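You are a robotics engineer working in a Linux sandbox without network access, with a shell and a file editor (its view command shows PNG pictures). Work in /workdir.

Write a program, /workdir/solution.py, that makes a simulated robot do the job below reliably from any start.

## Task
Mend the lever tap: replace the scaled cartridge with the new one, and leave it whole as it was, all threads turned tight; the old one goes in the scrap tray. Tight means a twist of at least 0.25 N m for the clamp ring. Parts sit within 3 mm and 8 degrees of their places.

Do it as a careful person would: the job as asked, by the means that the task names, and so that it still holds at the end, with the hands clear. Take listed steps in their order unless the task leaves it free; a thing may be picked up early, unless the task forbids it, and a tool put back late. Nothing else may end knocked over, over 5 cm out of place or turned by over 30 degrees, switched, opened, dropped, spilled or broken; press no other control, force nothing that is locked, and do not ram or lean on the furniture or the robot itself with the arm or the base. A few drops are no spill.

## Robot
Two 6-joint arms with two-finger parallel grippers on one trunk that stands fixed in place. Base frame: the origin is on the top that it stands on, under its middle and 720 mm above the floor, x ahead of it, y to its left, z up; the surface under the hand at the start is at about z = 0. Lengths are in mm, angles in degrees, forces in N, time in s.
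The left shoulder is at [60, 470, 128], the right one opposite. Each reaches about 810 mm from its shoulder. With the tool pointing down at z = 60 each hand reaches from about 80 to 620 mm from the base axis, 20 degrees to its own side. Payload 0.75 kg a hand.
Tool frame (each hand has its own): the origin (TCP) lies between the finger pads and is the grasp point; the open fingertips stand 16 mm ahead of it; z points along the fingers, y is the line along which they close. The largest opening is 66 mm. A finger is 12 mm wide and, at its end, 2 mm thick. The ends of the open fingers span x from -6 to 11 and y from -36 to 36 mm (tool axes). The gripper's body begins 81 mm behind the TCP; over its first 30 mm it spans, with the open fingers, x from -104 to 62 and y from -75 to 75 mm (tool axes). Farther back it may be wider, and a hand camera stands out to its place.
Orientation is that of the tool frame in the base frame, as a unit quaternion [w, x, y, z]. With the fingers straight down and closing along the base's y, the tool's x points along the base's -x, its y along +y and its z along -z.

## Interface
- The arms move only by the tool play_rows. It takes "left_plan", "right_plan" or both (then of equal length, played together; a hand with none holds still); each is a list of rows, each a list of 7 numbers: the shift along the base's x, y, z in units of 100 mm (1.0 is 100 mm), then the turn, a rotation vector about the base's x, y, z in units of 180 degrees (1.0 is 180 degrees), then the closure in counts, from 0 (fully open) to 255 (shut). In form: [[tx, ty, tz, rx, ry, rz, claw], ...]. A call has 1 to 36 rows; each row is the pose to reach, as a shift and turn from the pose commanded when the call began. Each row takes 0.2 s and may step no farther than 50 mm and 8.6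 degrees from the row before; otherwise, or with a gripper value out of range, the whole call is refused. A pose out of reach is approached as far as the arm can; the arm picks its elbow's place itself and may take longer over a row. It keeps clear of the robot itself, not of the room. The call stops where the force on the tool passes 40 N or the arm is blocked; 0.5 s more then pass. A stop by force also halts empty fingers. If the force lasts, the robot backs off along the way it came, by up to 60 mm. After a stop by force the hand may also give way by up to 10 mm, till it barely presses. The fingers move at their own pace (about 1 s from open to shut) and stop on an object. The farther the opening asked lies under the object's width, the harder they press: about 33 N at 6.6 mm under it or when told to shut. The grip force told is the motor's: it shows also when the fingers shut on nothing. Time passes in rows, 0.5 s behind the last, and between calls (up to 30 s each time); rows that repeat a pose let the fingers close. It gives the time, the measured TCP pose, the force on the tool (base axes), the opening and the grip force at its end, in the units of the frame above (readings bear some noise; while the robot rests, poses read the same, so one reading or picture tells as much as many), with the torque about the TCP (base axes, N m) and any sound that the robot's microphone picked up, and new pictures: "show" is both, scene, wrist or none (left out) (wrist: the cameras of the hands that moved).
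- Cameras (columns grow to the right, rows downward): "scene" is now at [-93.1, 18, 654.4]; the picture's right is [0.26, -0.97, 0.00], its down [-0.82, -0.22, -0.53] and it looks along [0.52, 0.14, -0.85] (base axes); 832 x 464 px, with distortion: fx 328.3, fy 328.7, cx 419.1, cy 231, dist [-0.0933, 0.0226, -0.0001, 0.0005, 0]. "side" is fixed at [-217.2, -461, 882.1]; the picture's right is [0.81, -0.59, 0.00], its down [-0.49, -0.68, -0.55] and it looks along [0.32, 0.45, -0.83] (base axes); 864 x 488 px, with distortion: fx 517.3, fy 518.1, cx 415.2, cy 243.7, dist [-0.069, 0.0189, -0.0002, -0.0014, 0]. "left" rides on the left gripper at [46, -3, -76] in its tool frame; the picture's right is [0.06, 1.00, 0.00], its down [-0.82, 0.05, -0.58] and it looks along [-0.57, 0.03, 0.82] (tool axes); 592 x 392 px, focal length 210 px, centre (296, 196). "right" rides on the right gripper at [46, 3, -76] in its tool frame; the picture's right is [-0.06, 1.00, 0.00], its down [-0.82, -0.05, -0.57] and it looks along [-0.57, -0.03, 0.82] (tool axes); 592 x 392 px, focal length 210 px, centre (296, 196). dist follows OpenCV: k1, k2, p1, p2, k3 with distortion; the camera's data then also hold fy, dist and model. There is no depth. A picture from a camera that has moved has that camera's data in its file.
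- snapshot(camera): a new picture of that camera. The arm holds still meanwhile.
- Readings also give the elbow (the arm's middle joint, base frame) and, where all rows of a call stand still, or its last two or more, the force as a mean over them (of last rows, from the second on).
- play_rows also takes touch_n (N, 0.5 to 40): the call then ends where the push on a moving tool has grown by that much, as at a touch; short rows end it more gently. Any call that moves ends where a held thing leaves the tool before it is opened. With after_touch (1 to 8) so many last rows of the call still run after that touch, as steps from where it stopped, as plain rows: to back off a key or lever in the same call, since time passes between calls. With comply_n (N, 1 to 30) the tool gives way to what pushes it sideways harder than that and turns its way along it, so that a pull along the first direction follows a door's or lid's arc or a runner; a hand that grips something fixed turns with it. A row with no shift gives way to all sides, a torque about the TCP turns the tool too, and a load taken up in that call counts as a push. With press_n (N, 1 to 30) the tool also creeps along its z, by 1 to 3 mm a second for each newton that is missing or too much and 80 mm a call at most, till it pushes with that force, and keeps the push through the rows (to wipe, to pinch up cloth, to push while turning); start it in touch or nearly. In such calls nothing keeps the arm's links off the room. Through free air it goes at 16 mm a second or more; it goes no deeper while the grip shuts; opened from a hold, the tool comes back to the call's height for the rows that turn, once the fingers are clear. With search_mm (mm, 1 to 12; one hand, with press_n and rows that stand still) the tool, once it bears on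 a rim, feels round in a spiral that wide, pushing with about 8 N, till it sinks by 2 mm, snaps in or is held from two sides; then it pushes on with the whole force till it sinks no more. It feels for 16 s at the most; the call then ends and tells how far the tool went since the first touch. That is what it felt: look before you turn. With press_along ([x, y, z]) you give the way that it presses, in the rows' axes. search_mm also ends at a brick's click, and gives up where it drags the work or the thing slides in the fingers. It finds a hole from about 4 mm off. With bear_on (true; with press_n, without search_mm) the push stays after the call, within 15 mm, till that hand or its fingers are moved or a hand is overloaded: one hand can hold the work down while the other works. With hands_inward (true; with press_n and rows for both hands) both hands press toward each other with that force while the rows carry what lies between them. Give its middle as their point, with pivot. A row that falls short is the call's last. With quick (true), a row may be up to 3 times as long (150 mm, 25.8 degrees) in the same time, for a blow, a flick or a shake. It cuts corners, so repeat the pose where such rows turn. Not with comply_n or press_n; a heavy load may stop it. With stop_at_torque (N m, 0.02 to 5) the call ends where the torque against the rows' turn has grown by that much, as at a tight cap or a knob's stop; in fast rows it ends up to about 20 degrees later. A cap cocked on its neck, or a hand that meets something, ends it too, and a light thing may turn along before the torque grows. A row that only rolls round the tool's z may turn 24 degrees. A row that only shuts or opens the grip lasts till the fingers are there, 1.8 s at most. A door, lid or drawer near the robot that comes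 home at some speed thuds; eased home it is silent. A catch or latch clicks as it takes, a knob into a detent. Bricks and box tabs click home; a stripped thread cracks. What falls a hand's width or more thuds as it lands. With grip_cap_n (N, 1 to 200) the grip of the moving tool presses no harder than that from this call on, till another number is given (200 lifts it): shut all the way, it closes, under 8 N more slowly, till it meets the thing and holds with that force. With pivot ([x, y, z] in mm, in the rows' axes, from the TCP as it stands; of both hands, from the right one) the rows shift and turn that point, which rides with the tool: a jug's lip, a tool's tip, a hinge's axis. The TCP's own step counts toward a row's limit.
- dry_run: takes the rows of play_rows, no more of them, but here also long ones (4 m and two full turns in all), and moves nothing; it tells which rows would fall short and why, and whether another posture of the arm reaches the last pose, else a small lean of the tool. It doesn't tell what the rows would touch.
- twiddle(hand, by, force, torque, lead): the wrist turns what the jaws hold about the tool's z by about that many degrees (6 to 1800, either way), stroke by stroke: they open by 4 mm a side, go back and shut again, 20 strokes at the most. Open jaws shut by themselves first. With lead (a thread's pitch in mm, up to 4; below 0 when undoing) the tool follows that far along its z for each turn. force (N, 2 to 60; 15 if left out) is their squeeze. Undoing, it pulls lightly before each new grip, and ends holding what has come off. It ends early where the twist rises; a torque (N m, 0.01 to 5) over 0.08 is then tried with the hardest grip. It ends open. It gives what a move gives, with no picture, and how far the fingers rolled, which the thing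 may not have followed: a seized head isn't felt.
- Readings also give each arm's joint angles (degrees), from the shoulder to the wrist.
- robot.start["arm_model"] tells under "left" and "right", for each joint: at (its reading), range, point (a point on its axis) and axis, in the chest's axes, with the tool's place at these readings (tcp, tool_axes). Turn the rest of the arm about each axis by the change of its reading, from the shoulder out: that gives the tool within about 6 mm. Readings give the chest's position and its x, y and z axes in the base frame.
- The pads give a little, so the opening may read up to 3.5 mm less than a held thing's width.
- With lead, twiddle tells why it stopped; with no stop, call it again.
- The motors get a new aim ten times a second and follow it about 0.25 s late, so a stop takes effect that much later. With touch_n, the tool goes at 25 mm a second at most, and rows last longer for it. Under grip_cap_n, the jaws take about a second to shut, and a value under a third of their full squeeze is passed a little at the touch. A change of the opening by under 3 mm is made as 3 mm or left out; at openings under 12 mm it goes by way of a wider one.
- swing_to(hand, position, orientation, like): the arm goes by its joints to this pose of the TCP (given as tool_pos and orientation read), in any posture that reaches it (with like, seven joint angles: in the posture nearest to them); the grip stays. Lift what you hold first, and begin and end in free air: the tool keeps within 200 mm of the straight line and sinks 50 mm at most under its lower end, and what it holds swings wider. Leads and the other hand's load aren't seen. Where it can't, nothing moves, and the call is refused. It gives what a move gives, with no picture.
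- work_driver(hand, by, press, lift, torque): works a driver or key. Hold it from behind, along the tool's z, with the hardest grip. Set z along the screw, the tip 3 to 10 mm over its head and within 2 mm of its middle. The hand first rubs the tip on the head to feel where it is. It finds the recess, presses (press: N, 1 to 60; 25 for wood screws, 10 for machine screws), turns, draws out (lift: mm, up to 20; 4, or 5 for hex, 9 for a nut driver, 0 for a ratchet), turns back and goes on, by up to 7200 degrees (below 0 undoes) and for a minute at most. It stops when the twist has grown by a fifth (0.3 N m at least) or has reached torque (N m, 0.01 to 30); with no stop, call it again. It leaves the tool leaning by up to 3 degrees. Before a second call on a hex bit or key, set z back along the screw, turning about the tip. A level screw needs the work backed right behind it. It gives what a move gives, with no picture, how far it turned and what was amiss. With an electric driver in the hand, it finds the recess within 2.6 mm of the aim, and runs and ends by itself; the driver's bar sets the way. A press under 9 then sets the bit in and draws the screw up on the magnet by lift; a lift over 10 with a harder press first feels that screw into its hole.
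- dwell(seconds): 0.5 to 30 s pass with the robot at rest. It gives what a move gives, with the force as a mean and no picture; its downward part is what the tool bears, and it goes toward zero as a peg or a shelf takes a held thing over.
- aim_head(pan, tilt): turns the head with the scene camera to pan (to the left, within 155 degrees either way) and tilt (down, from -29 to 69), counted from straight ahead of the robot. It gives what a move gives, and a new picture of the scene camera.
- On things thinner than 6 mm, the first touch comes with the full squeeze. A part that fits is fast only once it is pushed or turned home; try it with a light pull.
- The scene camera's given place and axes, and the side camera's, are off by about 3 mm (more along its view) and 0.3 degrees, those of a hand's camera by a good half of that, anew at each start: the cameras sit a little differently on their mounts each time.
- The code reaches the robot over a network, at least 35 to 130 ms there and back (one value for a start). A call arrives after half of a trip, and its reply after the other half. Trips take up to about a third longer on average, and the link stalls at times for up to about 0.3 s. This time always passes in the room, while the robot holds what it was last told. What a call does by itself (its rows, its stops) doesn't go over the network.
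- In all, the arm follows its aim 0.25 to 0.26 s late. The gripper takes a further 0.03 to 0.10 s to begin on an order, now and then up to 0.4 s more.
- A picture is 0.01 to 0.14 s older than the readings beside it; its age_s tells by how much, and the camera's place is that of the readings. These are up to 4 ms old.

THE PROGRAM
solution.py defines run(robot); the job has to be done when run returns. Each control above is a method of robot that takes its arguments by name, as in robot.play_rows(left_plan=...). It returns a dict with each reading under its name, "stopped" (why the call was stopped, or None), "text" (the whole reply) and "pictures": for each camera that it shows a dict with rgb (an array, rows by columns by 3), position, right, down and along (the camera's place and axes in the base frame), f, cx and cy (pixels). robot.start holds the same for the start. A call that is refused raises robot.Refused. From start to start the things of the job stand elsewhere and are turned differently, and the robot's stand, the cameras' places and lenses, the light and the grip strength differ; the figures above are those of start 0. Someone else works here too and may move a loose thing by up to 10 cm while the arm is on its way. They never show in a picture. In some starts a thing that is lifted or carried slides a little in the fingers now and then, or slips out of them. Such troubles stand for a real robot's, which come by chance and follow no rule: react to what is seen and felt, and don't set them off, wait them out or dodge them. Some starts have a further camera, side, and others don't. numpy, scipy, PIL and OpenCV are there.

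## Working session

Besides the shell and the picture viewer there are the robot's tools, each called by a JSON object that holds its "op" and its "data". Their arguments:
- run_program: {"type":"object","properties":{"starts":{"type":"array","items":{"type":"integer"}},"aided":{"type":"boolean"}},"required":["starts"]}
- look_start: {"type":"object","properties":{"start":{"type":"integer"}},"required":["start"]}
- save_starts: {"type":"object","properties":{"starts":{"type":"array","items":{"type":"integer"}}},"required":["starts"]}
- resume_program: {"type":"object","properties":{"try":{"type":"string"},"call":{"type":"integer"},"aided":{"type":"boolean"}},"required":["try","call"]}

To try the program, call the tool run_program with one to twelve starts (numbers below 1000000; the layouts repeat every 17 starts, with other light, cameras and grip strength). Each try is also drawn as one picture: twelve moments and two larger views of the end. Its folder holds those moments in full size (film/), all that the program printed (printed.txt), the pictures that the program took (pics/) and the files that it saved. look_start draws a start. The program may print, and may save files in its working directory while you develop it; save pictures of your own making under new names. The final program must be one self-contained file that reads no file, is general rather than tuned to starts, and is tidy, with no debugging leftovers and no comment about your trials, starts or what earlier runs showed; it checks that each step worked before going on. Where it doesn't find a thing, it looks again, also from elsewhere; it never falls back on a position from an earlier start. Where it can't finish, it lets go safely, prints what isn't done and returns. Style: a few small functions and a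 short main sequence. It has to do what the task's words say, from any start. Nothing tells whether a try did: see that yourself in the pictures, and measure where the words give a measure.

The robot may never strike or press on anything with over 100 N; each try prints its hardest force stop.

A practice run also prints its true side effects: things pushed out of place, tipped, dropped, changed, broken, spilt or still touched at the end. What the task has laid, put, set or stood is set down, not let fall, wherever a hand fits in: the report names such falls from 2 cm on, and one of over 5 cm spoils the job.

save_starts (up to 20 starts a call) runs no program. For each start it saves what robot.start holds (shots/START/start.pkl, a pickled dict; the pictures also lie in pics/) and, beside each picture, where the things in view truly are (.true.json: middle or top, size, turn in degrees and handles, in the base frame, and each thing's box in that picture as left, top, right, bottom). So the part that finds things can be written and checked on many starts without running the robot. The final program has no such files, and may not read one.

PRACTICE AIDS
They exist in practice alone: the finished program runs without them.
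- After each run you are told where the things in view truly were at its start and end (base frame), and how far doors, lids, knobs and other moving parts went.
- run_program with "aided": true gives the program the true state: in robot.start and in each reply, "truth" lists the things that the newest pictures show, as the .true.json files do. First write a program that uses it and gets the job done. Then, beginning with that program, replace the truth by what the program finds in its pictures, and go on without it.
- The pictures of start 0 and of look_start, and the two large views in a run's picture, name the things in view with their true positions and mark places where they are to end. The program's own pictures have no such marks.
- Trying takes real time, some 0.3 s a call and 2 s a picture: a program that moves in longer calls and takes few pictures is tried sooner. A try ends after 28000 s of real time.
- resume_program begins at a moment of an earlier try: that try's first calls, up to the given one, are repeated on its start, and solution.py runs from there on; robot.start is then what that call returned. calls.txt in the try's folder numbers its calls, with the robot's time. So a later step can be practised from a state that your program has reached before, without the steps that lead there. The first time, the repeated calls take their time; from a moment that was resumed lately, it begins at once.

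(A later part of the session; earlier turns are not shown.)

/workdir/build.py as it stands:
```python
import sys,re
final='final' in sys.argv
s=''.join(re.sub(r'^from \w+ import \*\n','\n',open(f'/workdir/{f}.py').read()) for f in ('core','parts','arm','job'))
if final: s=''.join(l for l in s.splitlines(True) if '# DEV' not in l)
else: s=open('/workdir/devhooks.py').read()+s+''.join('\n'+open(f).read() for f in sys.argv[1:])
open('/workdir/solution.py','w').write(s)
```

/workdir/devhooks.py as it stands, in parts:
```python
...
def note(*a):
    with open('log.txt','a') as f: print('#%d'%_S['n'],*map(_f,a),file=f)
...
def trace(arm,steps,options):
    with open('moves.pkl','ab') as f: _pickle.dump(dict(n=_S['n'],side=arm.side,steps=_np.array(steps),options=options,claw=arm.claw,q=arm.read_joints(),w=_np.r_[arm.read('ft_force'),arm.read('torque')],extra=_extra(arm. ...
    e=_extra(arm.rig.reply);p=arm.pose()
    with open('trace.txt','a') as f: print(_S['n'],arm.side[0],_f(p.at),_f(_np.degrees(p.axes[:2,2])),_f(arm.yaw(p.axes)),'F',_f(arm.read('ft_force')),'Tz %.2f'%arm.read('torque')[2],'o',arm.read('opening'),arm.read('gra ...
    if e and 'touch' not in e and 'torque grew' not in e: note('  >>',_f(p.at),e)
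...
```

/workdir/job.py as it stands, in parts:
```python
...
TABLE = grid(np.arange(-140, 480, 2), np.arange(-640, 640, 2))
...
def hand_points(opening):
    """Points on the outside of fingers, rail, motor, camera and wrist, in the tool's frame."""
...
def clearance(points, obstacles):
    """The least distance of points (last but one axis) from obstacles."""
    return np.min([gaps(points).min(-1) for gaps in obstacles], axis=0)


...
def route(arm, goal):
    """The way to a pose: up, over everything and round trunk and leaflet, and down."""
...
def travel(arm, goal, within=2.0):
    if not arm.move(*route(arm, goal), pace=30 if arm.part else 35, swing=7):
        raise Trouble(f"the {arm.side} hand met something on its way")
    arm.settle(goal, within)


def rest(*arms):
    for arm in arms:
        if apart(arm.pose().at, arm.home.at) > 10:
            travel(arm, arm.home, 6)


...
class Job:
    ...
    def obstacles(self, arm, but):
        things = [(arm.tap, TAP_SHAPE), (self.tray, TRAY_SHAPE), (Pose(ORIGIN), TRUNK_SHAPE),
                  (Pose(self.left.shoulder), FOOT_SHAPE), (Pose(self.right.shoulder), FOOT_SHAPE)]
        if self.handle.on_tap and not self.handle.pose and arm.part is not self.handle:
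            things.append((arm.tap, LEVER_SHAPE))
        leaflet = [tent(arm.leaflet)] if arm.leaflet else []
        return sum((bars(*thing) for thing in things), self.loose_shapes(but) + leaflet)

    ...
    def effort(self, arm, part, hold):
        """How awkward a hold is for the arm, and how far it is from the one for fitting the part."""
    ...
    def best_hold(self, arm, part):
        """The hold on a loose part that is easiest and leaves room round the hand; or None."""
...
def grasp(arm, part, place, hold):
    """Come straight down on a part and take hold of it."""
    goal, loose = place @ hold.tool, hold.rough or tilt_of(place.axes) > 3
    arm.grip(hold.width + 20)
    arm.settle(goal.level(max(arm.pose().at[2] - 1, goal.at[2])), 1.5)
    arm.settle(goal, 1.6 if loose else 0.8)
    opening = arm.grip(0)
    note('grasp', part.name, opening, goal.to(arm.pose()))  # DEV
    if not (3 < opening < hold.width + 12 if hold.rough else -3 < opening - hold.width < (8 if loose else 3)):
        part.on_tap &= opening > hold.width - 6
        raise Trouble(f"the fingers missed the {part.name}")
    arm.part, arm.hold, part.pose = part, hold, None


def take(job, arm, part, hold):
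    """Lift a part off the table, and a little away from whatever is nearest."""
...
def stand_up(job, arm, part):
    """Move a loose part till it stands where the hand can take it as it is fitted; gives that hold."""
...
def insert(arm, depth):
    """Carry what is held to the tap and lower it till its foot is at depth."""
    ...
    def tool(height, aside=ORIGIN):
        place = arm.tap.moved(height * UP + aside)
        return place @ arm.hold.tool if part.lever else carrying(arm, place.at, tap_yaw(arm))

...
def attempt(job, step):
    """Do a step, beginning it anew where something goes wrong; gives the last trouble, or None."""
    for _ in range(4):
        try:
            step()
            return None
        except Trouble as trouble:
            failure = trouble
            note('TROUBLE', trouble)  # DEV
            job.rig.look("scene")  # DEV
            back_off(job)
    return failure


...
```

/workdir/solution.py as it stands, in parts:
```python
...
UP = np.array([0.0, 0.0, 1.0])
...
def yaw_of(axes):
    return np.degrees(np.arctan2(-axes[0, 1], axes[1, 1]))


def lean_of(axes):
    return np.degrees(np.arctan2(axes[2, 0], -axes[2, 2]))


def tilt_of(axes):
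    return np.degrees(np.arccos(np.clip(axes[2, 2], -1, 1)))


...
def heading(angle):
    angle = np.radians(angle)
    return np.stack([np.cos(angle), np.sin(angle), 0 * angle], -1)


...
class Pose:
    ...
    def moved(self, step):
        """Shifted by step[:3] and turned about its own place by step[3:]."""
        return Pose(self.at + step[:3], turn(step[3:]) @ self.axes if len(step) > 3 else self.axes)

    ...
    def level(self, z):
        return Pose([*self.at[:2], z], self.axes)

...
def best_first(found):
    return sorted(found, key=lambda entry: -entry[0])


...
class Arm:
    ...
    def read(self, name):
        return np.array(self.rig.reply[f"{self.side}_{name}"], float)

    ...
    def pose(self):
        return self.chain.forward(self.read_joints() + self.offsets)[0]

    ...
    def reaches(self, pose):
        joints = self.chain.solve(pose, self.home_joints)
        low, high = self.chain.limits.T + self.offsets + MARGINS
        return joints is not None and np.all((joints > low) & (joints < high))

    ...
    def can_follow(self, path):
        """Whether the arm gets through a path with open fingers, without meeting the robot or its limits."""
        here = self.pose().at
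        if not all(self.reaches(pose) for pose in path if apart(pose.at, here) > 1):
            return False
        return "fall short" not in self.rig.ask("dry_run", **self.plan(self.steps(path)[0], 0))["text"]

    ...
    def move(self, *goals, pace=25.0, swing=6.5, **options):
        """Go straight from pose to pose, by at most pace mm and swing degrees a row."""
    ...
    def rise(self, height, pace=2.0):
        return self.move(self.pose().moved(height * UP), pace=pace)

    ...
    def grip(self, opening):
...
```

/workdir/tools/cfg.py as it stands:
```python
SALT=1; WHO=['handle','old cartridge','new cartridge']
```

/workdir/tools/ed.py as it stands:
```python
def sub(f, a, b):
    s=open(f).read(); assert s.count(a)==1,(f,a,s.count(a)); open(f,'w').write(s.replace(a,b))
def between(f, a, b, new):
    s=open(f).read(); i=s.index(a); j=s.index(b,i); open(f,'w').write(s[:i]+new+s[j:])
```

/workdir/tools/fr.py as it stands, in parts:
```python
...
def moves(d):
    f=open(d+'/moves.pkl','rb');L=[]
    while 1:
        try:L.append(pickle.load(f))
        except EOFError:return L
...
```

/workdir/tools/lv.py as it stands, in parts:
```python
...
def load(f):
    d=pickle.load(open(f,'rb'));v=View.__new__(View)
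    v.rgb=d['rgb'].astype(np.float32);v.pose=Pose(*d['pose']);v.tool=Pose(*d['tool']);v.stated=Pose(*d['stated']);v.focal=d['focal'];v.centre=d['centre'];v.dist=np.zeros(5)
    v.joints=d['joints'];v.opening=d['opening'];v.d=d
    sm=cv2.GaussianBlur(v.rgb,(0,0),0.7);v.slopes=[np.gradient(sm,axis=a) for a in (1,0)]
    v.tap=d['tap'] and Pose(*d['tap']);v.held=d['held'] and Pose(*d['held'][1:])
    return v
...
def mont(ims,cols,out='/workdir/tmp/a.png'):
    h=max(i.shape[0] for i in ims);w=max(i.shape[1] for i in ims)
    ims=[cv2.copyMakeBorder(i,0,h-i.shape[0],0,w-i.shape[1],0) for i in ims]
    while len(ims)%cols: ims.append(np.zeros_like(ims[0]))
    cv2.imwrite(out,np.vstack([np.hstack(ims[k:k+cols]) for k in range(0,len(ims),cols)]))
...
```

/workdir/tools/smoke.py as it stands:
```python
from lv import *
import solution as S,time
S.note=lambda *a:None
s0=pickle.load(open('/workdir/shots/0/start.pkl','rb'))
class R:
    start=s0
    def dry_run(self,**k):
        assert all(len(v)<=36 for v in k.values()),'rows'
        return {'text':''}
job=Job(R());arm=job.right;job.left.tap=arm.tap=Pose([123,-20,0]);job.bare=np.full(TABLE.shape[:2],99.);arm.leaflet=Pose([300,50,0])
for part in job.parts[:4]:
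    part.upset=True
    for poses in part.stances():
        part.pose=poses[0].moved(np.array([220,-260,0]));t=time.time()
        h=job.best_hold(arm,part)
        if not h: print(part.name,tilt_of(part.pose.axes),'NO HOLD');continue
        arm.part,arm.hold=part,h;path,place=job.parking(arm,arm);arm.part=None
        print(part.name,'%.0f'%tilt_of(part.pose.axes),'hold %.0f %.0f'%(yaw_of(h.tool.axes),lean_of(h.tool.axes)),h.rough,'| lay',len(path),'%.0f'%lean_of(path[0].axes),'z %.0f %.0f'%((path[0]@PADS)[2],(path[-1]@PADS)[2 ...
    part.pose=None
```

```bash
cd /workdir; python3 - <<'E'
import sys; sys.path.insert(0,'tools')
from ed import *
sub('job.py','''    goal, loose = place @ hold.tool, hold.rough or tilt_of(place.axes) > 3
''','''    goal = place @ hold.tool
    loose = hold.rough or tilt_of(place.axes) > 3 or abs(lean_of(goal.axes)) > 17
''')
sub('job.py','''    """Do a step, beginning it anew where something goes wrong; gives the last trouble, or None."""
    for _ in range(4):''','''    """Do a step, beginning it anew where something goes wrong; gives the last trouble, or None."""
    for _ in range(6):''')
E
cat > tools/exp_move.py <<'E'
# harness: after parking a part, carry it to the most awkward place nearby and forget that
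_park, _Y = park, dict(left=['handle', 'dome cover', 'clamp ring'], rng=None)
def displace(job, arm, part):
    if _Y['rng'] is None:
        _Y['rng'] = np.random.default_rng(int(abs(sum(arm.rig.robot.start['right_tool_pos']) * 1000)) + SALT)
    rng, orig, cands, quiet = _Y['rng'], part.pose, [], globals()['note']
    globals()['note'] = lambda *a: None
    for _ in range(50):
        T = orig.moved(rng.uniform(60, 125) * heading(rng.uniform(0, 360)))
        cell = ((T.at - TABLE[0, 0])[:2] / 2).astype(int)
        if clearance(T @ part.hull, job.obstacles(arm, part)) < 3 or T.at[0] < -60 or abs(T.at[1]) > 560: continue
        part.pose = T
        hold = job.best_hold(arm, part)
        if not hold: continue
        room = clearance(T @ hold.tool @ hand_points(hold.width + 20), job.obstacles(arm, part))
        part.pose = orig
        g = orig @ hold.tool
        if clearance(g @ hand_points(hold.width + 20), job.obstacles(arm, part)) > 3 and arm.reaches(g) and room > 2:
            cands.append((job.effort(arm, part, hold) + 30 * (abs(lean_of(hold.tool.axes)) > 3) - min(room, 25) + rng.uniform(0, 10), T, hold, room))
    globals()['note'] = quiet
    part.pose = orig
    for _, T, hold, room in best_first(cands):
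        if arm.can_follow(route(arm, orig @ hold.tool)):
            note('MOVE', part.name, orig.at, '->', T.at, 'lean', lean_of(hold.tool.axes), 'yaw', yaw_of((T @ hold.tool).axes), hold.rough, 'room', room)
            travel(arm, (orig @ hold.tool).level(110))
            take(job, arm, part, hold)
            first = T @ hold.tool
            travel(arm, first.moved(18 * UP))
            for _ in range(3):
                arm.move(first.moved(-10 * UP), pace=2, touch_n=6)
                if arm.pose().at[2] < first.at[2] + 10: break
            arm.grip(hold.width + 20); arm.rise(part.height + 30, pace=8)
            part.pose, part.upset, part.on_tap = T, False, False
            _Y.setdefault('forget', {})[part.name] = orig
            note('MOVED')
            return
def park(job, arm):
    part = arm.part
    _park(job, arm)
    if part.name in _Y['left'] and not part.upset:
        _Y['left'].remove(part.name); displace(job, arm, part)
_pick_up = pick_up
def pick_up(job, arm, part):
    if part is job.new and 'new' not in _Y:
        _Y['new'] = 1
        stand_up(job, arm, part); displace(job, arm, part); rest(arm)
    if part.name in _Y.get('forget', {}): part.pose = _Y['forget'].pop(part.name)
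    _pick_up(job, arm, part)
E
python3 build.py tools/cfg.py tools/exp_move.py; python3 -c "import ast;ast.parse(open('/workdir/solution.py').read())"
```

```text
(no output)
```

{"op": "run_program", "data": {"starts": [100,3,5,9,11,13], "aided": true}}

```text
start 100: the program ran to its end; ended at 930 s after 639 calls; force stops 0; side effects: none; picture: runs/044_start100/film.png
truly, at the start (base frame, mm): new cartridge middle [212.0, -251.0, 37.0], turned -8.0 degrees; dome cover middle [173.0, -20.0, 113.0], turned -90.0 degrees; tap handle middle [173.0, -57.0, 139.0], turned -90.0 degrees; tap scrap top [188.0, 240.0, 4.0], turned -90.0 degrees; lever tap leaflet middle [454.0, -74.0, 133.0], turned -74.0 degrees; scrap tray middle [188.0, 240.0, 14.0], turned -90.0 degrees
truly, at the end (base frame, mm): new cartridge middle [173.0, -20.0, 104.0], turned -86.0 degrees; clamp ring middle [173.0, -20.0, 106.0], turned 61.0 degrees; dome cover middle [173.0, -20.0, 113.0], turned -28.0 degrees; tap handle middle [172.0, -57.0, 139.0], turned -91.0 degrees; scaled cartridge middle [190.0, 239.0, 41.0], turned -89.0 degrees; tap scrap top [188.0, 240.0, 4.0], turned -90.0 degrees; scrap tray middle [188.0, 240.0, 14.0], turned -90.0 degrees; lever tap leaflet middle [454.0, -74.0, 133.0], turned -74.0 degrees
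The tap is mended.

start 3: the program ran to its end; ended at 933 s after 641 calls; force stops 0; side effects: none; picture: runs/044_start3/film.png
truly, at the start (base frame, mm): new cartridge middle [256.0, -117.0, 37.0], turned 107.0 degrees; dome cover middle [173.0, -20.0, 113.0], turned -90.0 degrees; tap handle middle [173.0, -57.0, 139.0], turned -90.0 degrees; tap scrap top [188.0, 240.0, 4.0], turned -90.0 degrees; lever tap leaflet middle [483.0, 18.0, 133.0], turned -96.0 degrees; scrap tray middle [188.0, 240.0, 14.0], turned -90.0 degrees
truly, at the end (base frame, mm): new cartridge middle [173.0, -20.0, 104.0], turned 106.0 degrees; clamp ring middle [173.0, -20.0, 106.0], turned 120.0 degrees; dome cover middle [173.0, -20.0, 113.0], turned -70.0 degrees; tap handle middle [173.0, -57.0, 139.0], turned -90.0 degrees; scaled cartridge middle [188.0, 237.0, 41.0], turned -88.0 degrees; tap scrap top [188.0, 240.0, 4.0], turned -90.0 degrees; scrap tray middle [188.0, 240.0, 14.0], turned -90.0 degrees
The tap is mended.

start 5: the program ran to its end; ended at 830 s after 521 calls; force stops 0; side effects: none; picture: runs/044_start5/film.png
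truly, at the start (base frame, mm): new cartridge middle [35.0, -240.0, 37.0], turned -94.0 degrees; dome cover middle [173.0, -70.0, 113.0], turned -90.0 degrees; tap handle middle [173.0, -107.0, 139.0], turned -90.0 degrees; tap scrap top [188.0, 190.0, 4.0], turned -90.0 degrees; lever tap leaflet middle [427.0, -179.0, 133.0], turned -108.0 degrees; scrap tray middle [188.0, 190.0, 14.0], turned -90.0 degrees
truly, at the end (base frame, mm): new cartridge middle [173.0, -70.0, 104.0], turned -15.0 degrees; dome cover middle [173.0, -70.0, 113.0], turned 13.0 degrees; tap handle middle [173.0, -107.0, 139.0], turned -91.0 degrees; scaled cartridge middle [189.0, 186.0, 41.0], turned -87.0 degrees; tap scrap top [188.0, 190.0, 4.0], turned -90.0 degrees; lever tap leaflet middle [427.0, -179.0, 133.0], turned -108.0 degrees; scrap tray middle [188.0, 190.0, 14.0], turned -90.0 degrees
The tap is mended.

start 9: the program ran to its end; ended at 1508 s after 856 calls; force stops 0; side effects: none; picture: runs/044_start9/film.png
truly, at the start (base frame, mm): new cartridge middle [38.0, -253.0, 37.0], turned 86.0 degrees; dome cover middle [123.0, 30.0, 113.0], turned -90.0 degrees; tap handle middle [123.0, -7.0, 139.0], turned -90.0 degrees; tap scrap top [138.0, 290.0, 4.0], turned -90.0 degrees; lever tap leaflet middle [414.0, 100.0, 133.0], turned -107.0 degrees; scrap tray middle [138.0, 290.0, 14.0], turned -90.0 degrees
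truly, at the end (base frame, mm): new cartridge middle [123.0, 30.0, 104.0], turned 73.0 degrees; clamp ring middle [123.0, 30.0, 106.0], turned 121.0 degrees; dome cover middle [123.0, 30.0, 113.0], turned -79.0 degrees; tap handle middle [122.0, -7.0, 139.0], turned -91.0 degrees; scaled cartridge middle [137.0, 288.0, 41.0], turned -85.0 degrees; tap scrap top [138.0, 290.0, 4.0], turned -90.0 degrees; scrap tray middle [138.0, 290.0, 14.0], turned -90.0 degrees; lever tap leaflet middle [414.0, 100.0, 133.0], turned -107.0 degrees
The tap is mended.

start 11: the program ran to its end; ended at 1044 s after 619 calls; force stops 0; side effects: none; picture: runs/044_start11/film.png
truly, at the start (base frame, mm): new cartridge middle [220.0, -221.0, 37.0], turned 77.0 degrees; dome cover middle [123.0, -20.0, 113.0], turned -90.0 degrees; tap handle middle [123.0, -57.0, 139.0], turned -90.0 degrees; tap scrap top [138.0, 240.0, 4.0], turned -90.0 degrees; lever tap leaflet middle [425.0, -29.0, 133.0], turned -77.0 degrees; scrap tray middle [138.0, 240.0, 14.0], turned -90.0 degrees
truly, at the end (base frame, mm): new cartridge middle [123.0, -20.0, 104.0], turned 59.0 degrees; clamp ring middle [123.0, -20.0, 106.0], turned 105.0 degrees; dome cover middle [123.0, -20.0, 113.0], turned -170.0 degrees; tap handle middle [122.0, -57.0, 139.0], turned -91.0 degrees; scaled cartridge middle [135.0, 239.0, 41.0], turned -87.0 degrees; tap scrap top [138.0, 240.0, 4.0], turned -90.0 degrees; scrap tray middle [138.0, 240.0, 14.0], turned -90.0 degrees
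The tap is mended.

start 13: the program ran to its end; ended at 1333 s after 681 calls; force stops 0; side effects: none; picture: runs/044_start13/film.png
truly, at the start (base frame, mm): new cartridge middle [47.0, -322.0, 37.0], turned 55.0 degrees; dome cover middle [123.0, 30.0, 113.0], turned -90.0 degrees; tap handle middle [123.0, -7.0, 139.0], turned -90.0 degrees; tap scrap top [138.0, 290.0, 4.0], turned -90.0 degrees; lever tap leaflet middle [417.0, -19.0, 133.0], turned -84.0 degrees; scrap tray middle [138.0, 290.0, 14.0], turned -90.0 degrees
truly, at the end (base frame, mm): new cartridge middle [123.0, 30.0, 104.0], turned 50.0 degrees; dome cover middle [123.0, 30.0, 113.0], turned -117.0 degrees; tap handle middle [122.0, -7.0, 139.0], turned -91.0 degrees; scaled cartridge middle [140.0, 288.0, 41.0], turned -88.0 degrees; tap scrap top [138.0, 290.0, 4.0], turned -90.0 degrees; scrap tray middle [138.0, 290.0, 14.0], turned -90.0 degrees
The tap is mended.
```

```bash
cd /workdir; for s in 100 3 5 9 11 13; do echo "=== $s"; grep -E "MOVE |TROUBLE|>>|grasp (handle|dome|clamp|new)" runs/044_start$s/log.txt | grep -vE "heard: (pop|snap)$" | cut -c1-150; done
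```

```text
=== 100
#18 grasp handle 41.30 [-0.1 0.1 -1.4 0.0 0.1 -0.1]
#49 MOVE handle [323.8 -234.0 -1.6] -> [248.9 -175.8 -1.6] lean -20.00 yaw 130.15 False room 3.46
#53 grasp handle 41.00 [-0.4 1.2 -0.0 0.3 0.2 0.2]
#68 grasp dome cover 47.70 [-0.8 -0.3 -0.8 0.2 -0.0 -0.1]
#119 MOVE dome cover [57.1 -230.8 3.8] -> [126.7 -199.2 3.8] lean -20.00 yaw 30.00 False room 19.85
#125 grasp dome cover 47.40 [0.1 0.7 1.0 0.3 -0.0 0.0]
#242 MOVE clamp ring [14.9 -247.3 4.2] -> [92.6 -328.4 4.2] lean 20.00 yaw 89.93 False room 17.01
#246 grasp clamp ring 37.80 [-0.2 0.6 -0.1 -0.2 -0.0 0.1]
#318 MOVE new cartridge [211.6 -251.4 1.9] -> [223.5 -129.2 1.9] lean -0.00 yaw 170.06 False room 12.90
#324 grasp new cartridge 22.40 [-1.0 -0.6 -0.9 -0.3 0.1 -0.1]
#353 grasp new cartridge 22.40 [-0.3 0.3 -0.9 0.0 0.1 0.2]
#406 grasp clamp ring 39.00 [0.8 -1.0 -0.9 0.1 -0.2 0.1]
#428 grasp clamp ring 35.20 [-0.5 0.4 1.1 0.7 0.2 0.2]
#515 grasp dome cover 47.40 [-1.0 1.2 0.1 0.1 0.0 0.1]
#533 grasp dome cover 47.40 [-1.0 0.5 0.5 0.2 0.2 -0.3]
#582 grasp handle 41.30 [-0.1 1.4 -0.6 0.1 0.2 -0.1]
#603 grasp handle 41.30 [-1.8 -1.1 -1.9 -0.3 0.3 -0.1]
=== 3
#18 grasp handle 41.30 [0.9 -0.9 -1.3 0.1 -0.1 -0.0]
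#69 MOVE handle [305.7 -247.9 0.0] -> [225.9 -165.7 0.0] lean -40.00 yaw 89.90 True room 18.37
#75 grasp handle 0.00 [-0.5 -0.1 -0.5 -0.1 0.2 0.3]
#75 TROUBLE the fingers missed the handle
#94 grasp dome cover 47.80 [0.8 -0.0 0.5 -0.0 0.1 0.1]
#148 MOVE dome cover [56.3 -234.3 1.2] -> [124.6 -232.4 1.2] lean -20.00 yaw 70.00 False room 22.03
#152 grasp dome cover 47.60 [2.0 0.8 -2.5 -0.4 -0.5 -0.2]
#270 MOVE clamp ring [13.4 -247.5 0.8] -> [107.5 -175.8 0.8] lean 30.00 yaw 140.77 False room 16.49
#273 grasp clamp ring 38.90 [-0.6 0.5 -0.9 -0.1 -0.1 -0.1]
#333 MOVE new cartridge [255.4 -118.9 1.1] -> [301.5 -23.2 1.1] lean 0.00 yaw 90.00 False room 5.05
#337 grasp new cartridge 22.40 [-0.8 -1.4 -2.6 -0.4 0.5 -0.3]
#366 grasp new cartridge 22.30 [-0.2 -1.3 -1.6 -0.5 0.1 0.0]
#414 grasp clamp ring 37.90 [1.0 -0.4 -0.6 0.2 -0.3 -0.8]
#435 grasp clamp ring 35.40 [0.7 -0.7 0.6 0.1 -0.4 -0.1]
#527 grasp dome cover 47.80 [0.3 -0.5 -2.0 0.2 0.3 -0.2]
#545 grasp dome cover 47.80 [-0.6 1.5 0.8 0.3 -0.1 -0.0]
#592 grasp handle 41.30 [-0.1 -0.8 -1.3 -0.1 -0.2 0.6]
=== 5
#20 grasp handle 41.30 [-0.6 -0.4 -0.9 -0.0 0.2 0.0]
#28 TROUBLE something is in the way of the handle
#59 grasp dome cover 47.80 [-0.5 -0.2 -1.2 -0.1 0.2 -0.2]
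#75 MOVE dome cover [252.0 -567.5 1.7] -> [206.6 -503.9 1.7] lean 0.00 yaw -10.00 False room 15.09
#81 grasp dome cover 48.00 [0.3 -0.7 2.0 -0.2 -0.6 0.0]
#172 MOVE clamp ring [-12.8 -151.0 0.3] -> [72.8 -91.0 0.3] lean 0.00 yaw -150.63 False room 9.08
#177 grasp clamp ring 35.30 [0.4 -0.4 0.7 0.4 -0.1 -0.2]
#260 MOVE new cartridge [33.6 -239.1 0.7] -> [140.9 -241.9 0.7] lean 0.00 yaw 10.00 False room 11.91
#264 grasp new cartridge 22.60 [-0.6 -0.5 0.1 0.1 0.3 0.1]
#295 grasp new cartridge 22.60 [-2.4 -5.6 -1.3 -1.2 0.9 -0.4]
#345 grasp clamp ring 35.50 [0.9 -1.0 -0.9 -0.3 -0.2 -0.3]
#435 grasp dome cover 48.00 [-0.9 -0.1 0.8 -0.1 -0.2 0.1]
#481 grasp handle 41.30 [0.0 -0.2 0.4 -0.3 0.1 -0.3]
=== 9
#18 grasp handle 41.30 [0.2 -0.5 -0.9 0.1 -0.1 0.3]
#74 MOVE handle [237.6 -219.3 -0.8] -> [322.0 -145.4 -0.8] lean 20.00 yaw -81.04 False room 9.65
#78 grasp handle 40.20 [4.0 0.3 0.2 0.3 -0.4 -0.4]
#94 grasp dome cover 47.80 [0.0 0.9 0.8 0.2 0.3 -0.1]
#146 MOVE dome cover [195.0 -276.6 1.8] -> [124.2 -196.3 1.8] lean -20.00 yaw 60.00 False room 19.49
#149 grasp dome cover 47.70 [0.4 0.3 0.3 0.3 -0.1 -0.2]
#280 MOVE clamp ring [237.9 -276.2 1.6] -> [273.4 -171.6 1.6] lean -20.00 yaw -1.00 False room 18.76
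#285 grasp clamp ring 40.80 [2.1 0.4 0.3 -0.1 -0.2 -0.2]
#309   >> [128.1 28.3 146.5] stopped in row 6 (left hand): the held thing left the tool
#309 TROUBLE the old cartridge slipped out of the fingers
#382 MOVE new cartridge [39.8 -252.0 1.4] -> [12.7 -333.2 1.4] lean 0.00 yaw 110.00 False room 11.85
#387 grasp new cartridge 22.60 [0.2 -0.7 -1.0 0.1 -0.1 -0.2]
#413 grasp new cartridge 22.20 [-0.1 -0.8 -1.9 -0.9 -0.0 -0.3]
#471 grasp clamp ring 40.80 [1.6 0.1 -0.8 -0.1 -0.3 0.2]
#493 grasp clamp ring 35.20 [-0.1 0.2 -0.3 -0.2 0.1 0.0]
#591 grasp dome cover 47.70 [0.4 2.0 1.6 0.7 0.1 -0.0]
#610 grasp dome cover 46.90 [-0.8 -1.6 -2.3 -0.4 0.5 -0.4]
#683 grasp handle 40.50 [-0.6 -0.2 -1.4 0.2 0.0 0.4]
#693   >> [314.7 -157.7 144.2] stopped in row 5 (right hand): the held thing left the tool
#693 TROUBLE the handle slipped out of the fingers
#714 grasp handle 6.60 [0.9 -0.2 0.2 0.2 -0.1 -0.3]
#737 grasp handle 40.60 [0.6 0.2 0.4 -0.1 0.1 -0.1]
#768 grasp handle 41.30 [0.6 -0.6 1.3 -0.2 0.3 0.5]
#793 grasp handle 41.30 [1.6 -0.5 0.9 -0.3 -0.3 -0.1]
=== 11
#22 grasp handle 41.40 [0.3 -0.4 -1.9 -0.2 0.1 -0.1]
#26   >> [-40.7 -228.1 107.7] heard: thud | stopped in row 19 (right hand): the held thing left the tool
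#26 TROUBLE the handle slipped out of the fingers
#44 grasp handle 39.80 [0.6 -0.1 -2.1 -0.1 -0.3 0.2]
#71 grasp dome cover 47.70 [-0.1 0.1 -0.8 0.0 0.1 -0.0]
#97 MOVE dome cover [267.1 -135.9 -0.6] -> [330.3 -210.7 -0.6] lean -0.00 yaw 170.00 False room 9.35
#106 grasp dome cover 47.70 [-0.3 -1.1 0.7 -0.1 -0.2 -0.4]
#222 MOVE clamp ring [196.1 -319.5 0.0] -> [195.0 -435.7 0.0] lean 20.00 yaw 9.85 False room 16.97
#226 grasp clamp ring 40.00 [1.0 -0.7 0.1 -0.3 -0.0 -0.3]
#308 MOVE new cartridge [218.9 -218.8 -0.4] -> [141.3 -236.0 -0.4] lean 0.00 yaw 120.04 False room 16.15
#313 grasp new cartridge 22.70 [-0.8 0.1 -1.6 -0.2 0.1 -0.6]
#341 grasp new cartridge 22.40 [0.5 0.2 -0.4 0.0 0.2 -0.3]
#401 grasp clamp ring 40.00 [-0.4 0.8 -0.2 0.1 0.1 0.1]
#422 grasp clamp ring 35.20 [-1.2 0.4 1.0 0.1 0.0 -0.3]
#523 grasp dome cover 47.70 [-0.5 -1.1 -1.6 -0.4 0.1 0.3]
#572 grasp handle 41.40 [-0.8 -1.1 0.3 -0.4 0.0 -0.1]
=== 13
#21 grasp handle 41.40 [-0.4 -0.8 1.1 -0.2 0.2 -0.0]
#55 MOVE handle [252.3 -121.8 -1.0] -> [302.7 -219.0 -1.0] lean -20.00 yaw 49.18 False room 5.40
#58 grasp handle 40.90 [1.3 0.9 1.6 0.4 -0.2 -0.5]
#71 grasp dome cover 47.80 [0.1 0.3 0.2 -0.2 0.2 0.0]
#107 MOVE dome cover [-13.5 -233.2 -1.5] -> [-11.7 -343.7 -1.5] lean 30.00 yaw 150.00 False room 7.54
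#111 grasp dome cover 47.40 [-1.2 -0.2 -1.2 -0.4 -0.1 0.2]
#222 MOVE clamp ring [195.8 -276.7 -1.3] -> [109.2 -334.3 -1.3] lean 30.00 yaw 50.36 False room 13.05
#226 grasp clamp ring 40.20 [-0.1 1.4 0.0 -0.0 0.1 0.7]
#289 MOVE new cartridge [50.5 -324.5 -1.4] -> [143.8 -301.6 -1.4] lean 0.00 yaw 91.22 False room 21.46
#294 grasp new cartridge 22.50 [0.1 0.6 1.3 0.5 0.2 -0.1]
#322 grasp new cartridge 22.50 [0.0 -0.5 2.1 0.1 -0.2 0.0]
#378 grasp clamp ring 40.00 [0.3 -1.0 -1.1 -0.6 0.4 -0.4]
#397 grasp clamp ring 35.20 [0.2 1.1 -0.4 0.0 0.0 0.1]
#520 grasp dome cover 47.80 [-0.7 -0.3 0.0 -0.1 0.2 0.2]
#631 grasp handle 41.40 [0.8 -0.8 -0.1 0.2 0.1 -0.4]
```

```bash
cd /workdir; echo 3; sed -n '1,200p' runs/044_start3/log.txt | awk -F'[# ]' '$2>=20 && $2<=92' | grep -vE "grasp plan" | cut -c1-170; sed -n '60,80p' runs/044_start3/trace.txt | cut -c1-150 | head -0; awk '$1>=66 && $1<=78' runs/044_start3/trace.txt | cut -c1-150; echo 5; awk -F'[# ]' '$2>=18 && $2<=58' runs/044_start5/log.txt | cut -c1-170;  awk '$1>=20 && $1<=45' runs/044_start5/trace.txt | cut -c1-170; ls runs/044_start5/pics | head -40 | tr '\n' ' '; ls runs/044_start3/pics | head -50 | tr '\n' ' '
```

```text
3
#21 parking handle [308.1 -244.0 18.0] 89.19 0.00 1 18.67 again 90.00 0.00
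#24 down handle [-1.7 -1.0 -1.3 0.0 -0.1 0.0]
#27 sight handle 0.66 [305.7 -247.9 0.0] -0.10 0.00
#69 MOVE handle [305.7 -247.9 0.0] -> [225.9 -165.7 0.0] lean -40.00 yaw 89.90 True room 18.37
#75 grasp handle 0.00 [-0.5 -0.1 -0.5 -0.1 0.2 0.3]
#75 TROUBLE the fingers missed the handle
#84 sight handle 0.64 [291.8 -172.5 1.3] -9.28 0.00
#87 close handle 0.59 [1.1 2.5 -0.5 0.0 0.0 0.9]
#87 == pull the dome cover off
#90 inspect dome cover 0.69 [0.1 -0.2 0.8] 0.53 0.00
70 r [304.1 -311.8 111.1] [0.3 36.9] 90.08 F [1.3 1.3 3.5] Tz 0.02 o 60.4 0.1 
71 r [304.1 -311.7 110.2] [0.2 37.1] 90.23 F [0.6 0.8 3.8] Tz 0.01 o 35.4 0.0 
72 r [306.2 -312.3 108.7] [0.1 36.9] 89.69 F [-4.8 0.3 -1.8] Tz 0.01 o 35.4 0.0 
73 r [307.8 -312.5 36.6] [0.4 36.7] 89.52 F [1.7 0.1 4.1] Tz 0.05 o 35.4 0.0 
74 r [305.4 -312.3 35.6] [-0.2 37.0] 90.06 F [-0.6 2.2 3.0] Tz -0.21 o 35.4 0.0 
75 r [305.1 -312.7 35.2] [-0.3 36.8] 90.16 F [2.1 0.1 1.3] Tz -0.02 o 0.0 24.1 
77 r [304.3 -312.8 34.9] [-0.4 37.0] 90.26 F [-0.9 0.3 3.1] Tz -0.10 o 65.6 0.1 
78 r [302.5 -313.2 195.3] [-0.0 36.9] 90.45 F [-1.2 1.6 -4.3] Tz 0.00 o 65.6 0.1 
5
#20 grasp handle 41.30 [-0.6 -0.4 -0.9 -0.0 0.2 0.0]
#21   >> [173.6 -67.6 170.8] heard: pop
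#21 pull handle [0.8 -1.3 32.1] 40.8 [0.0 0.5 -5.7]
#23 parking handle [263.2 -483.1 18.0] 134.24 -0.00 1 10.12 again 135.00 0.00
#28 TROUBLE something is in the way of the handle
#31 parking handle [305.2 -497.1 18.0] 134.24 -0.00 1 9.63 again 135.00 0.00
#43 leaflet 0.92 [333.1 -149.3 0.1] -18.04
#43 tray 0.91 [185.1 190.3 -0.4] -0.82
#43 newcomers [332.0 -518.0 0.0] [280.0 -52.0 0.0]
#43 leaflet 0.92 [333.1 -149.3 0.1] -18.04
#43 tray 0.91 [185.1 190.3 -0.4] -0.82
#49 sight handle 0.60 [308.8 -504.4 0.8] 48.44 0.00
#50 grasp plan handle 138.44 0.00 hold 90.00 -0.00 40.50 False 18.55 room 38.35
#52 close handle 0.61 [2.9 2.2 -2.0 -0.0 0.0 -0.8]
#52 == pull the dome cover off
#56 inspect dome cover 0.71 [-0.0 -0.7 0.1] 2.58 0.00
20 r [172.8 -66.3 138.7] [-0.2 -0.0] 92.62 F [-0.7 -2.0 4.3] Tz -0.01 o 41.3 32.8 
21 r [173.6 -67.6 170.8] [-0.1 -0.8] 92.70 F [0.0 0.5 -5.7] Tz -0.04 o 40.8 31.6 heard: pop
24 r [266.1 -482.2 42.5] [0.1 0.7] 133.67 F [-0.2 0.1 2.7] Tz -0.04 o 40.8 31.3 
25 r [263.9 -481.3 37.6] [-0.3 0.5] 134.59 F [0.1 0.8 8.3] Tz 0.02 o 40.8 30.7 
26 r [263.7 -481.5 34.1] [-0.1 0.0] 134.68 F [2.1 0.6 -1.8] Tz 0.00 o 40.8 31.4 stopped in row 4 (right hand): touch
27 r [263.7 -481.5 34.1] [0.0 0.1] 134.68 F [2.1 -0.2 -2.5] Tz 0.02 o 40.8 30.8 stopped in row 3 (right hand): touch
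28 r [263.3 -481.5 34.1] [0.0 0.1] 134.78 F [0.4 0.6 -1.6] Tz -0.04 o 40.8 31.2 stopped in row 3 (right hand): touch
32 r [304.6 -499.5 37.9] [-0.2 -0.2] 134.21 F [1.3 -1.5 1.8] Tz 0.06 o 40.8 31.2 
33 r [305.2 -496.2 35.8] [-0.0 0.3] 134.09 F [0.5 -1.4 1.8] Tz 0.09 o 40.8 31.1 
34 r [305.4 -496.0 34.2] [-0.0 0.3] 134.07 F [1.6 -1.3 -1.7] Tz 0.09 o 40.8 30.9 stopped in row 3 (right hand): touch
35 r [305.3 -496.0 34.2] [-0.0 0.3] 134.17 F [0.9 -1.3 2.0] Tz -0.01 o 40.8 31.2 stopped in row 3 (right hand): touch
36 r [305.3 -496.0 34.2] [-0.0 0.3] 134.17 F [0.6 -0.4 0.6] Tz 0.02 o 40.8 30.6 stopped in row 3 (right hand): touch
37 r [305.1 -496.1 34.0] [0.2 0.2] 134.16 F [1.9 -1.1 -1.5] Tz -0.10 o 40.8 31.5 stopped in row 3 (right hand): touch
38 r [304.5 -495.8 34.2] [0.1 0.2] 134.17 F [0.1 -1.2 -1.9] Tz 0.11 o 40.8 31.2 stopped in row 3 (right hand): touch
39 r [304.5 -495.8 34.1] [0.2 0.2] 134.27 F [-1.5 -0.7 -1.6] Tz -0.04 o 40.8 31.3 stopped in row 3 (right hand): touch
40 r [304.7 -494.3 34.1] [0.1 0.8] 134.79 F [1.2 1.1 1.1] Tz -0.05 o 65.8 0.1 
41 r [301.3 -495.5 196.8] [0.1 0.4] 134.80 F [0.3 0.2 -5.0] Tz 0.03 o 65.8 0.1 
42 r [239.2 -400.5 280.1] [0.4 0.4] 90.06 F [0.0 -1.3 -3.5] Tz 0.14 o 65.8 0.0 
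000_left.json 000_left.png 000_right.json 000_right.png 000_scene.json 000_scene.png 000_side.json 000_side.png 005_scene.json 005_scene.png 008_right.json 008_right.png 010_right.json 010_right.png 012_right.json 012_right.png 015_right.json 015_right.png 018_right.json 018_right.png 028_scene.json 028_scene.png 036_scene.json 036_scene.png 037_scene.json 037_scene.png 053_scene.json 053_scene.png 058_right.json 058_right.png 061_right.json 061_right.png 065_right.json 065_right.png 070_right.json 070_right.png 076_scene.json 076_scene.png 084_right.json 084_right.png 000_left.json 000_left.png 000_right.json 000_right.png 000_scene.json 000_scene.png 000_side.json 000_side.png 005_scene.json 005_scene.png 008_right.json 008_right.png 010_right.json 010_right.png 012_right.json 012_right.png 015_right.json 015_right.png 018_right.json 018_right.png 025_scene.json 025_scene.png 034_right.json 034_right.png 087_scene.json 087_scene.png 097_right.json 097_right.png 101_right.json 101_right.png 105_right.json 105_right.png 112_scene.json 112_scene.png 120_right.json 120_right.png 181_right.json 181_right.png 259_scene.json 259_scene.png 266_right.json 266_right.png 316_left.json 316_left.png 318_left.json 318_left.png 320_left.json 320_left.png 322_left.json 322_left.png 
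```

```bash
cd /workdir/tools; cat > t_touch.py <<'E'
from lv import *
import glob,re
rows=[]
for d in sorted(glob.glob('/workdir/runs/0[2-4]*_start*')):
    try: tr=open(d+'/trace.txt').read().splitlines()
    except: continue
    T={}
    for l in tr:
        m=re.match(r'(\d+) (\w) \[(.*?)\] .* F \[(.*?)\]',l)
        T[int(m[1])]=(m[2],np.array(m[3].split(),float),np.array(m[4].split(),float),'touch' in l)
    f=open(d+'/moves.pkl','rb');seq=[]
    while 1:
        try: m=pickle.load(f)
        except EOFError: break
        if 'touch_n' in m['options']: seq.append(m)
        else:
            if seq: rows.append((d.split('/')[-1],seq[0]['n'],seq[0]['part'],[(T[q['n']],q['steps'][-1][2],q['options']['touch_n']) for q in seq]))
            seq=[]
print(len(rows),np.bincount([len(r[3]) for r in rows]))
last=np.array([[r[3][-1][0][2][2],r[3][-1][0][3]] for r in rows]);print('last Fz pct',np.percentile(last[:,0],[1,5,25,50,75,95,99]).round(1),'stopped',last[:,1].mean())
for d,n,p,s in rows:
    if len(s)>1:
        at=s[0][0][1];print(d,n,p,at[:2].round(),'r',round(np.hypot(at[0]-60,abs(at[1])-470)),' '.join('z%.1f/F%.1f%s'%(t[1][2],t[2][2],'' if t[3] else '*') for t,_,_ in s))
E
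python3 t_touch.py | tail -70
```

```text
Traceback (most recent call last):
  File "/workdir/tools/t_touch.py", line 11, in <module>
    f=open(d+'/moves.pkl','rb');seq=[]
FileNotFoundError: [Errno 2] No such file or directory: '/workdir/runs/022_start0/moves.pkl'
```

```bash
cd /workdir/tools; python3 - <<'E'
from lv import *
d='/workdir/runs/044_start5/pics/'
mont([cv2.imread(d+n+'.png')[100:400,400:832] for n in ('036_scene','037_scene','053_scene')],3)
E
```

```text
(no output)
```

View /workdir/tmp/a.png

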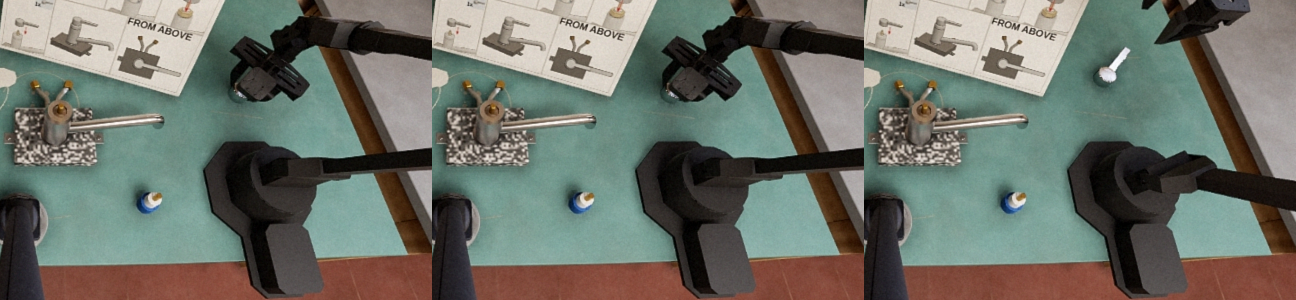

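```bash
cd /workdir/tools; sed -i "s#0\[2-4\]\*_start\*#0[3-4]*_start*#; s#try: tr=open(d+'/trace.txt').read().splitlines()#try: tr=open(d+'/trace.txt').read().splitlines();open(d+'/moves.pkl')#" t_touch.py; python3 t_touch.py | tail -50 | cut -c1-200; cat /workdir/runs/0[34]*/log.txt | grep " down " | sed 's/.*down //' | python3 -c "
import sys,re,numpy as np,collections
D=collections.defaultdict(list)
for l in sys.stdin:
    m=re.match(r'(.*) \[(.*)\]',l)
    if m: D[m[1]].append(float(m[2].split()[2]))
for k,v in D.items(): print(k,len(v),np.percentile(v,[0,5,50,95,99,100]).round(1))
"
```

```text
325 [  0 322   0   2   0   0   1]
last Fz pct [-3.9 -3.1 -1.6 -0.7  0.   1.6  3.3] stopped 0.9938461538461538
044_start5 26 handle [ 264. -482.] r 204 z34.1/F-1.8 z34.1/F-2.5 z34.1/F-1.6
044_start5 34 handle [ 305. -496.] r 247 z34.2/F-1.7 z34.2/F2.0 z34.2/F0.6 z34.0/F-1.5 z34.2/F-1.9 z34.1/F-1.6
044_start5 267 new cartridge [ 143. -242.] r 242 z68.3/F-2.0 z68.1/F-1.1 z68.1/F0.7
handle 102 [-10.6  -4.9  -0.3   3.4   6.    6.3]
dome cover 71 [-3.3 -2.4  0.3  2.6  5.8  6.9]
clamp ring 59 [-2.7 -1.7  1.6  4.7  5.8  6. ]
old cartridge 57 [-8.2 -4.2 -0.6  2.9  5.7  5.8]
new cartridge 13 [-3.4 -3.1  1.7  3.   3.4  3.5]
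```

```bash
cd /workdir; python3 build.py final; python3 tools/lint.py; (cd tools && timeout 500 python3 smoke.py | tail -2); python3 build.py final; grep -nE "DEV|note\(|open\(|keep\(|trace\(|mark\(|truth|pickle|SALT" solution.py; diff solution.py old/solution_v4f_final.py; for f in core parts arm job; do cp $f.py old/${f}_v4g.py; done; cp solution.py old/solution_v4g_final.py
```

```text
1628 lines
unused local leaflet_edges {'eye'}
unused local rim_edges {'eye'}
unused local hexagon_edges {'eye'}
long function run 24
undefined set()
174 functions
old cartridge 135 hold 180 90 False | lay 9 40 z 42 44 7.0s
old cartridge 180 hold -90 130 False | lay 16 40 z 17 44 7.3s
1237,1238c1237
<     goal = place @ hold.tool
<     loose = hold.rough or tilt_of(place.axes) > 3 or abs(lean_of(goal.axes)) > 17
---
>     goal, loose = place @ hold.tool, hold.rough or tilt_of(place.axes) > 3
1595c1594
<     for _ in range(6):
---
>     for _ in range(4):
```

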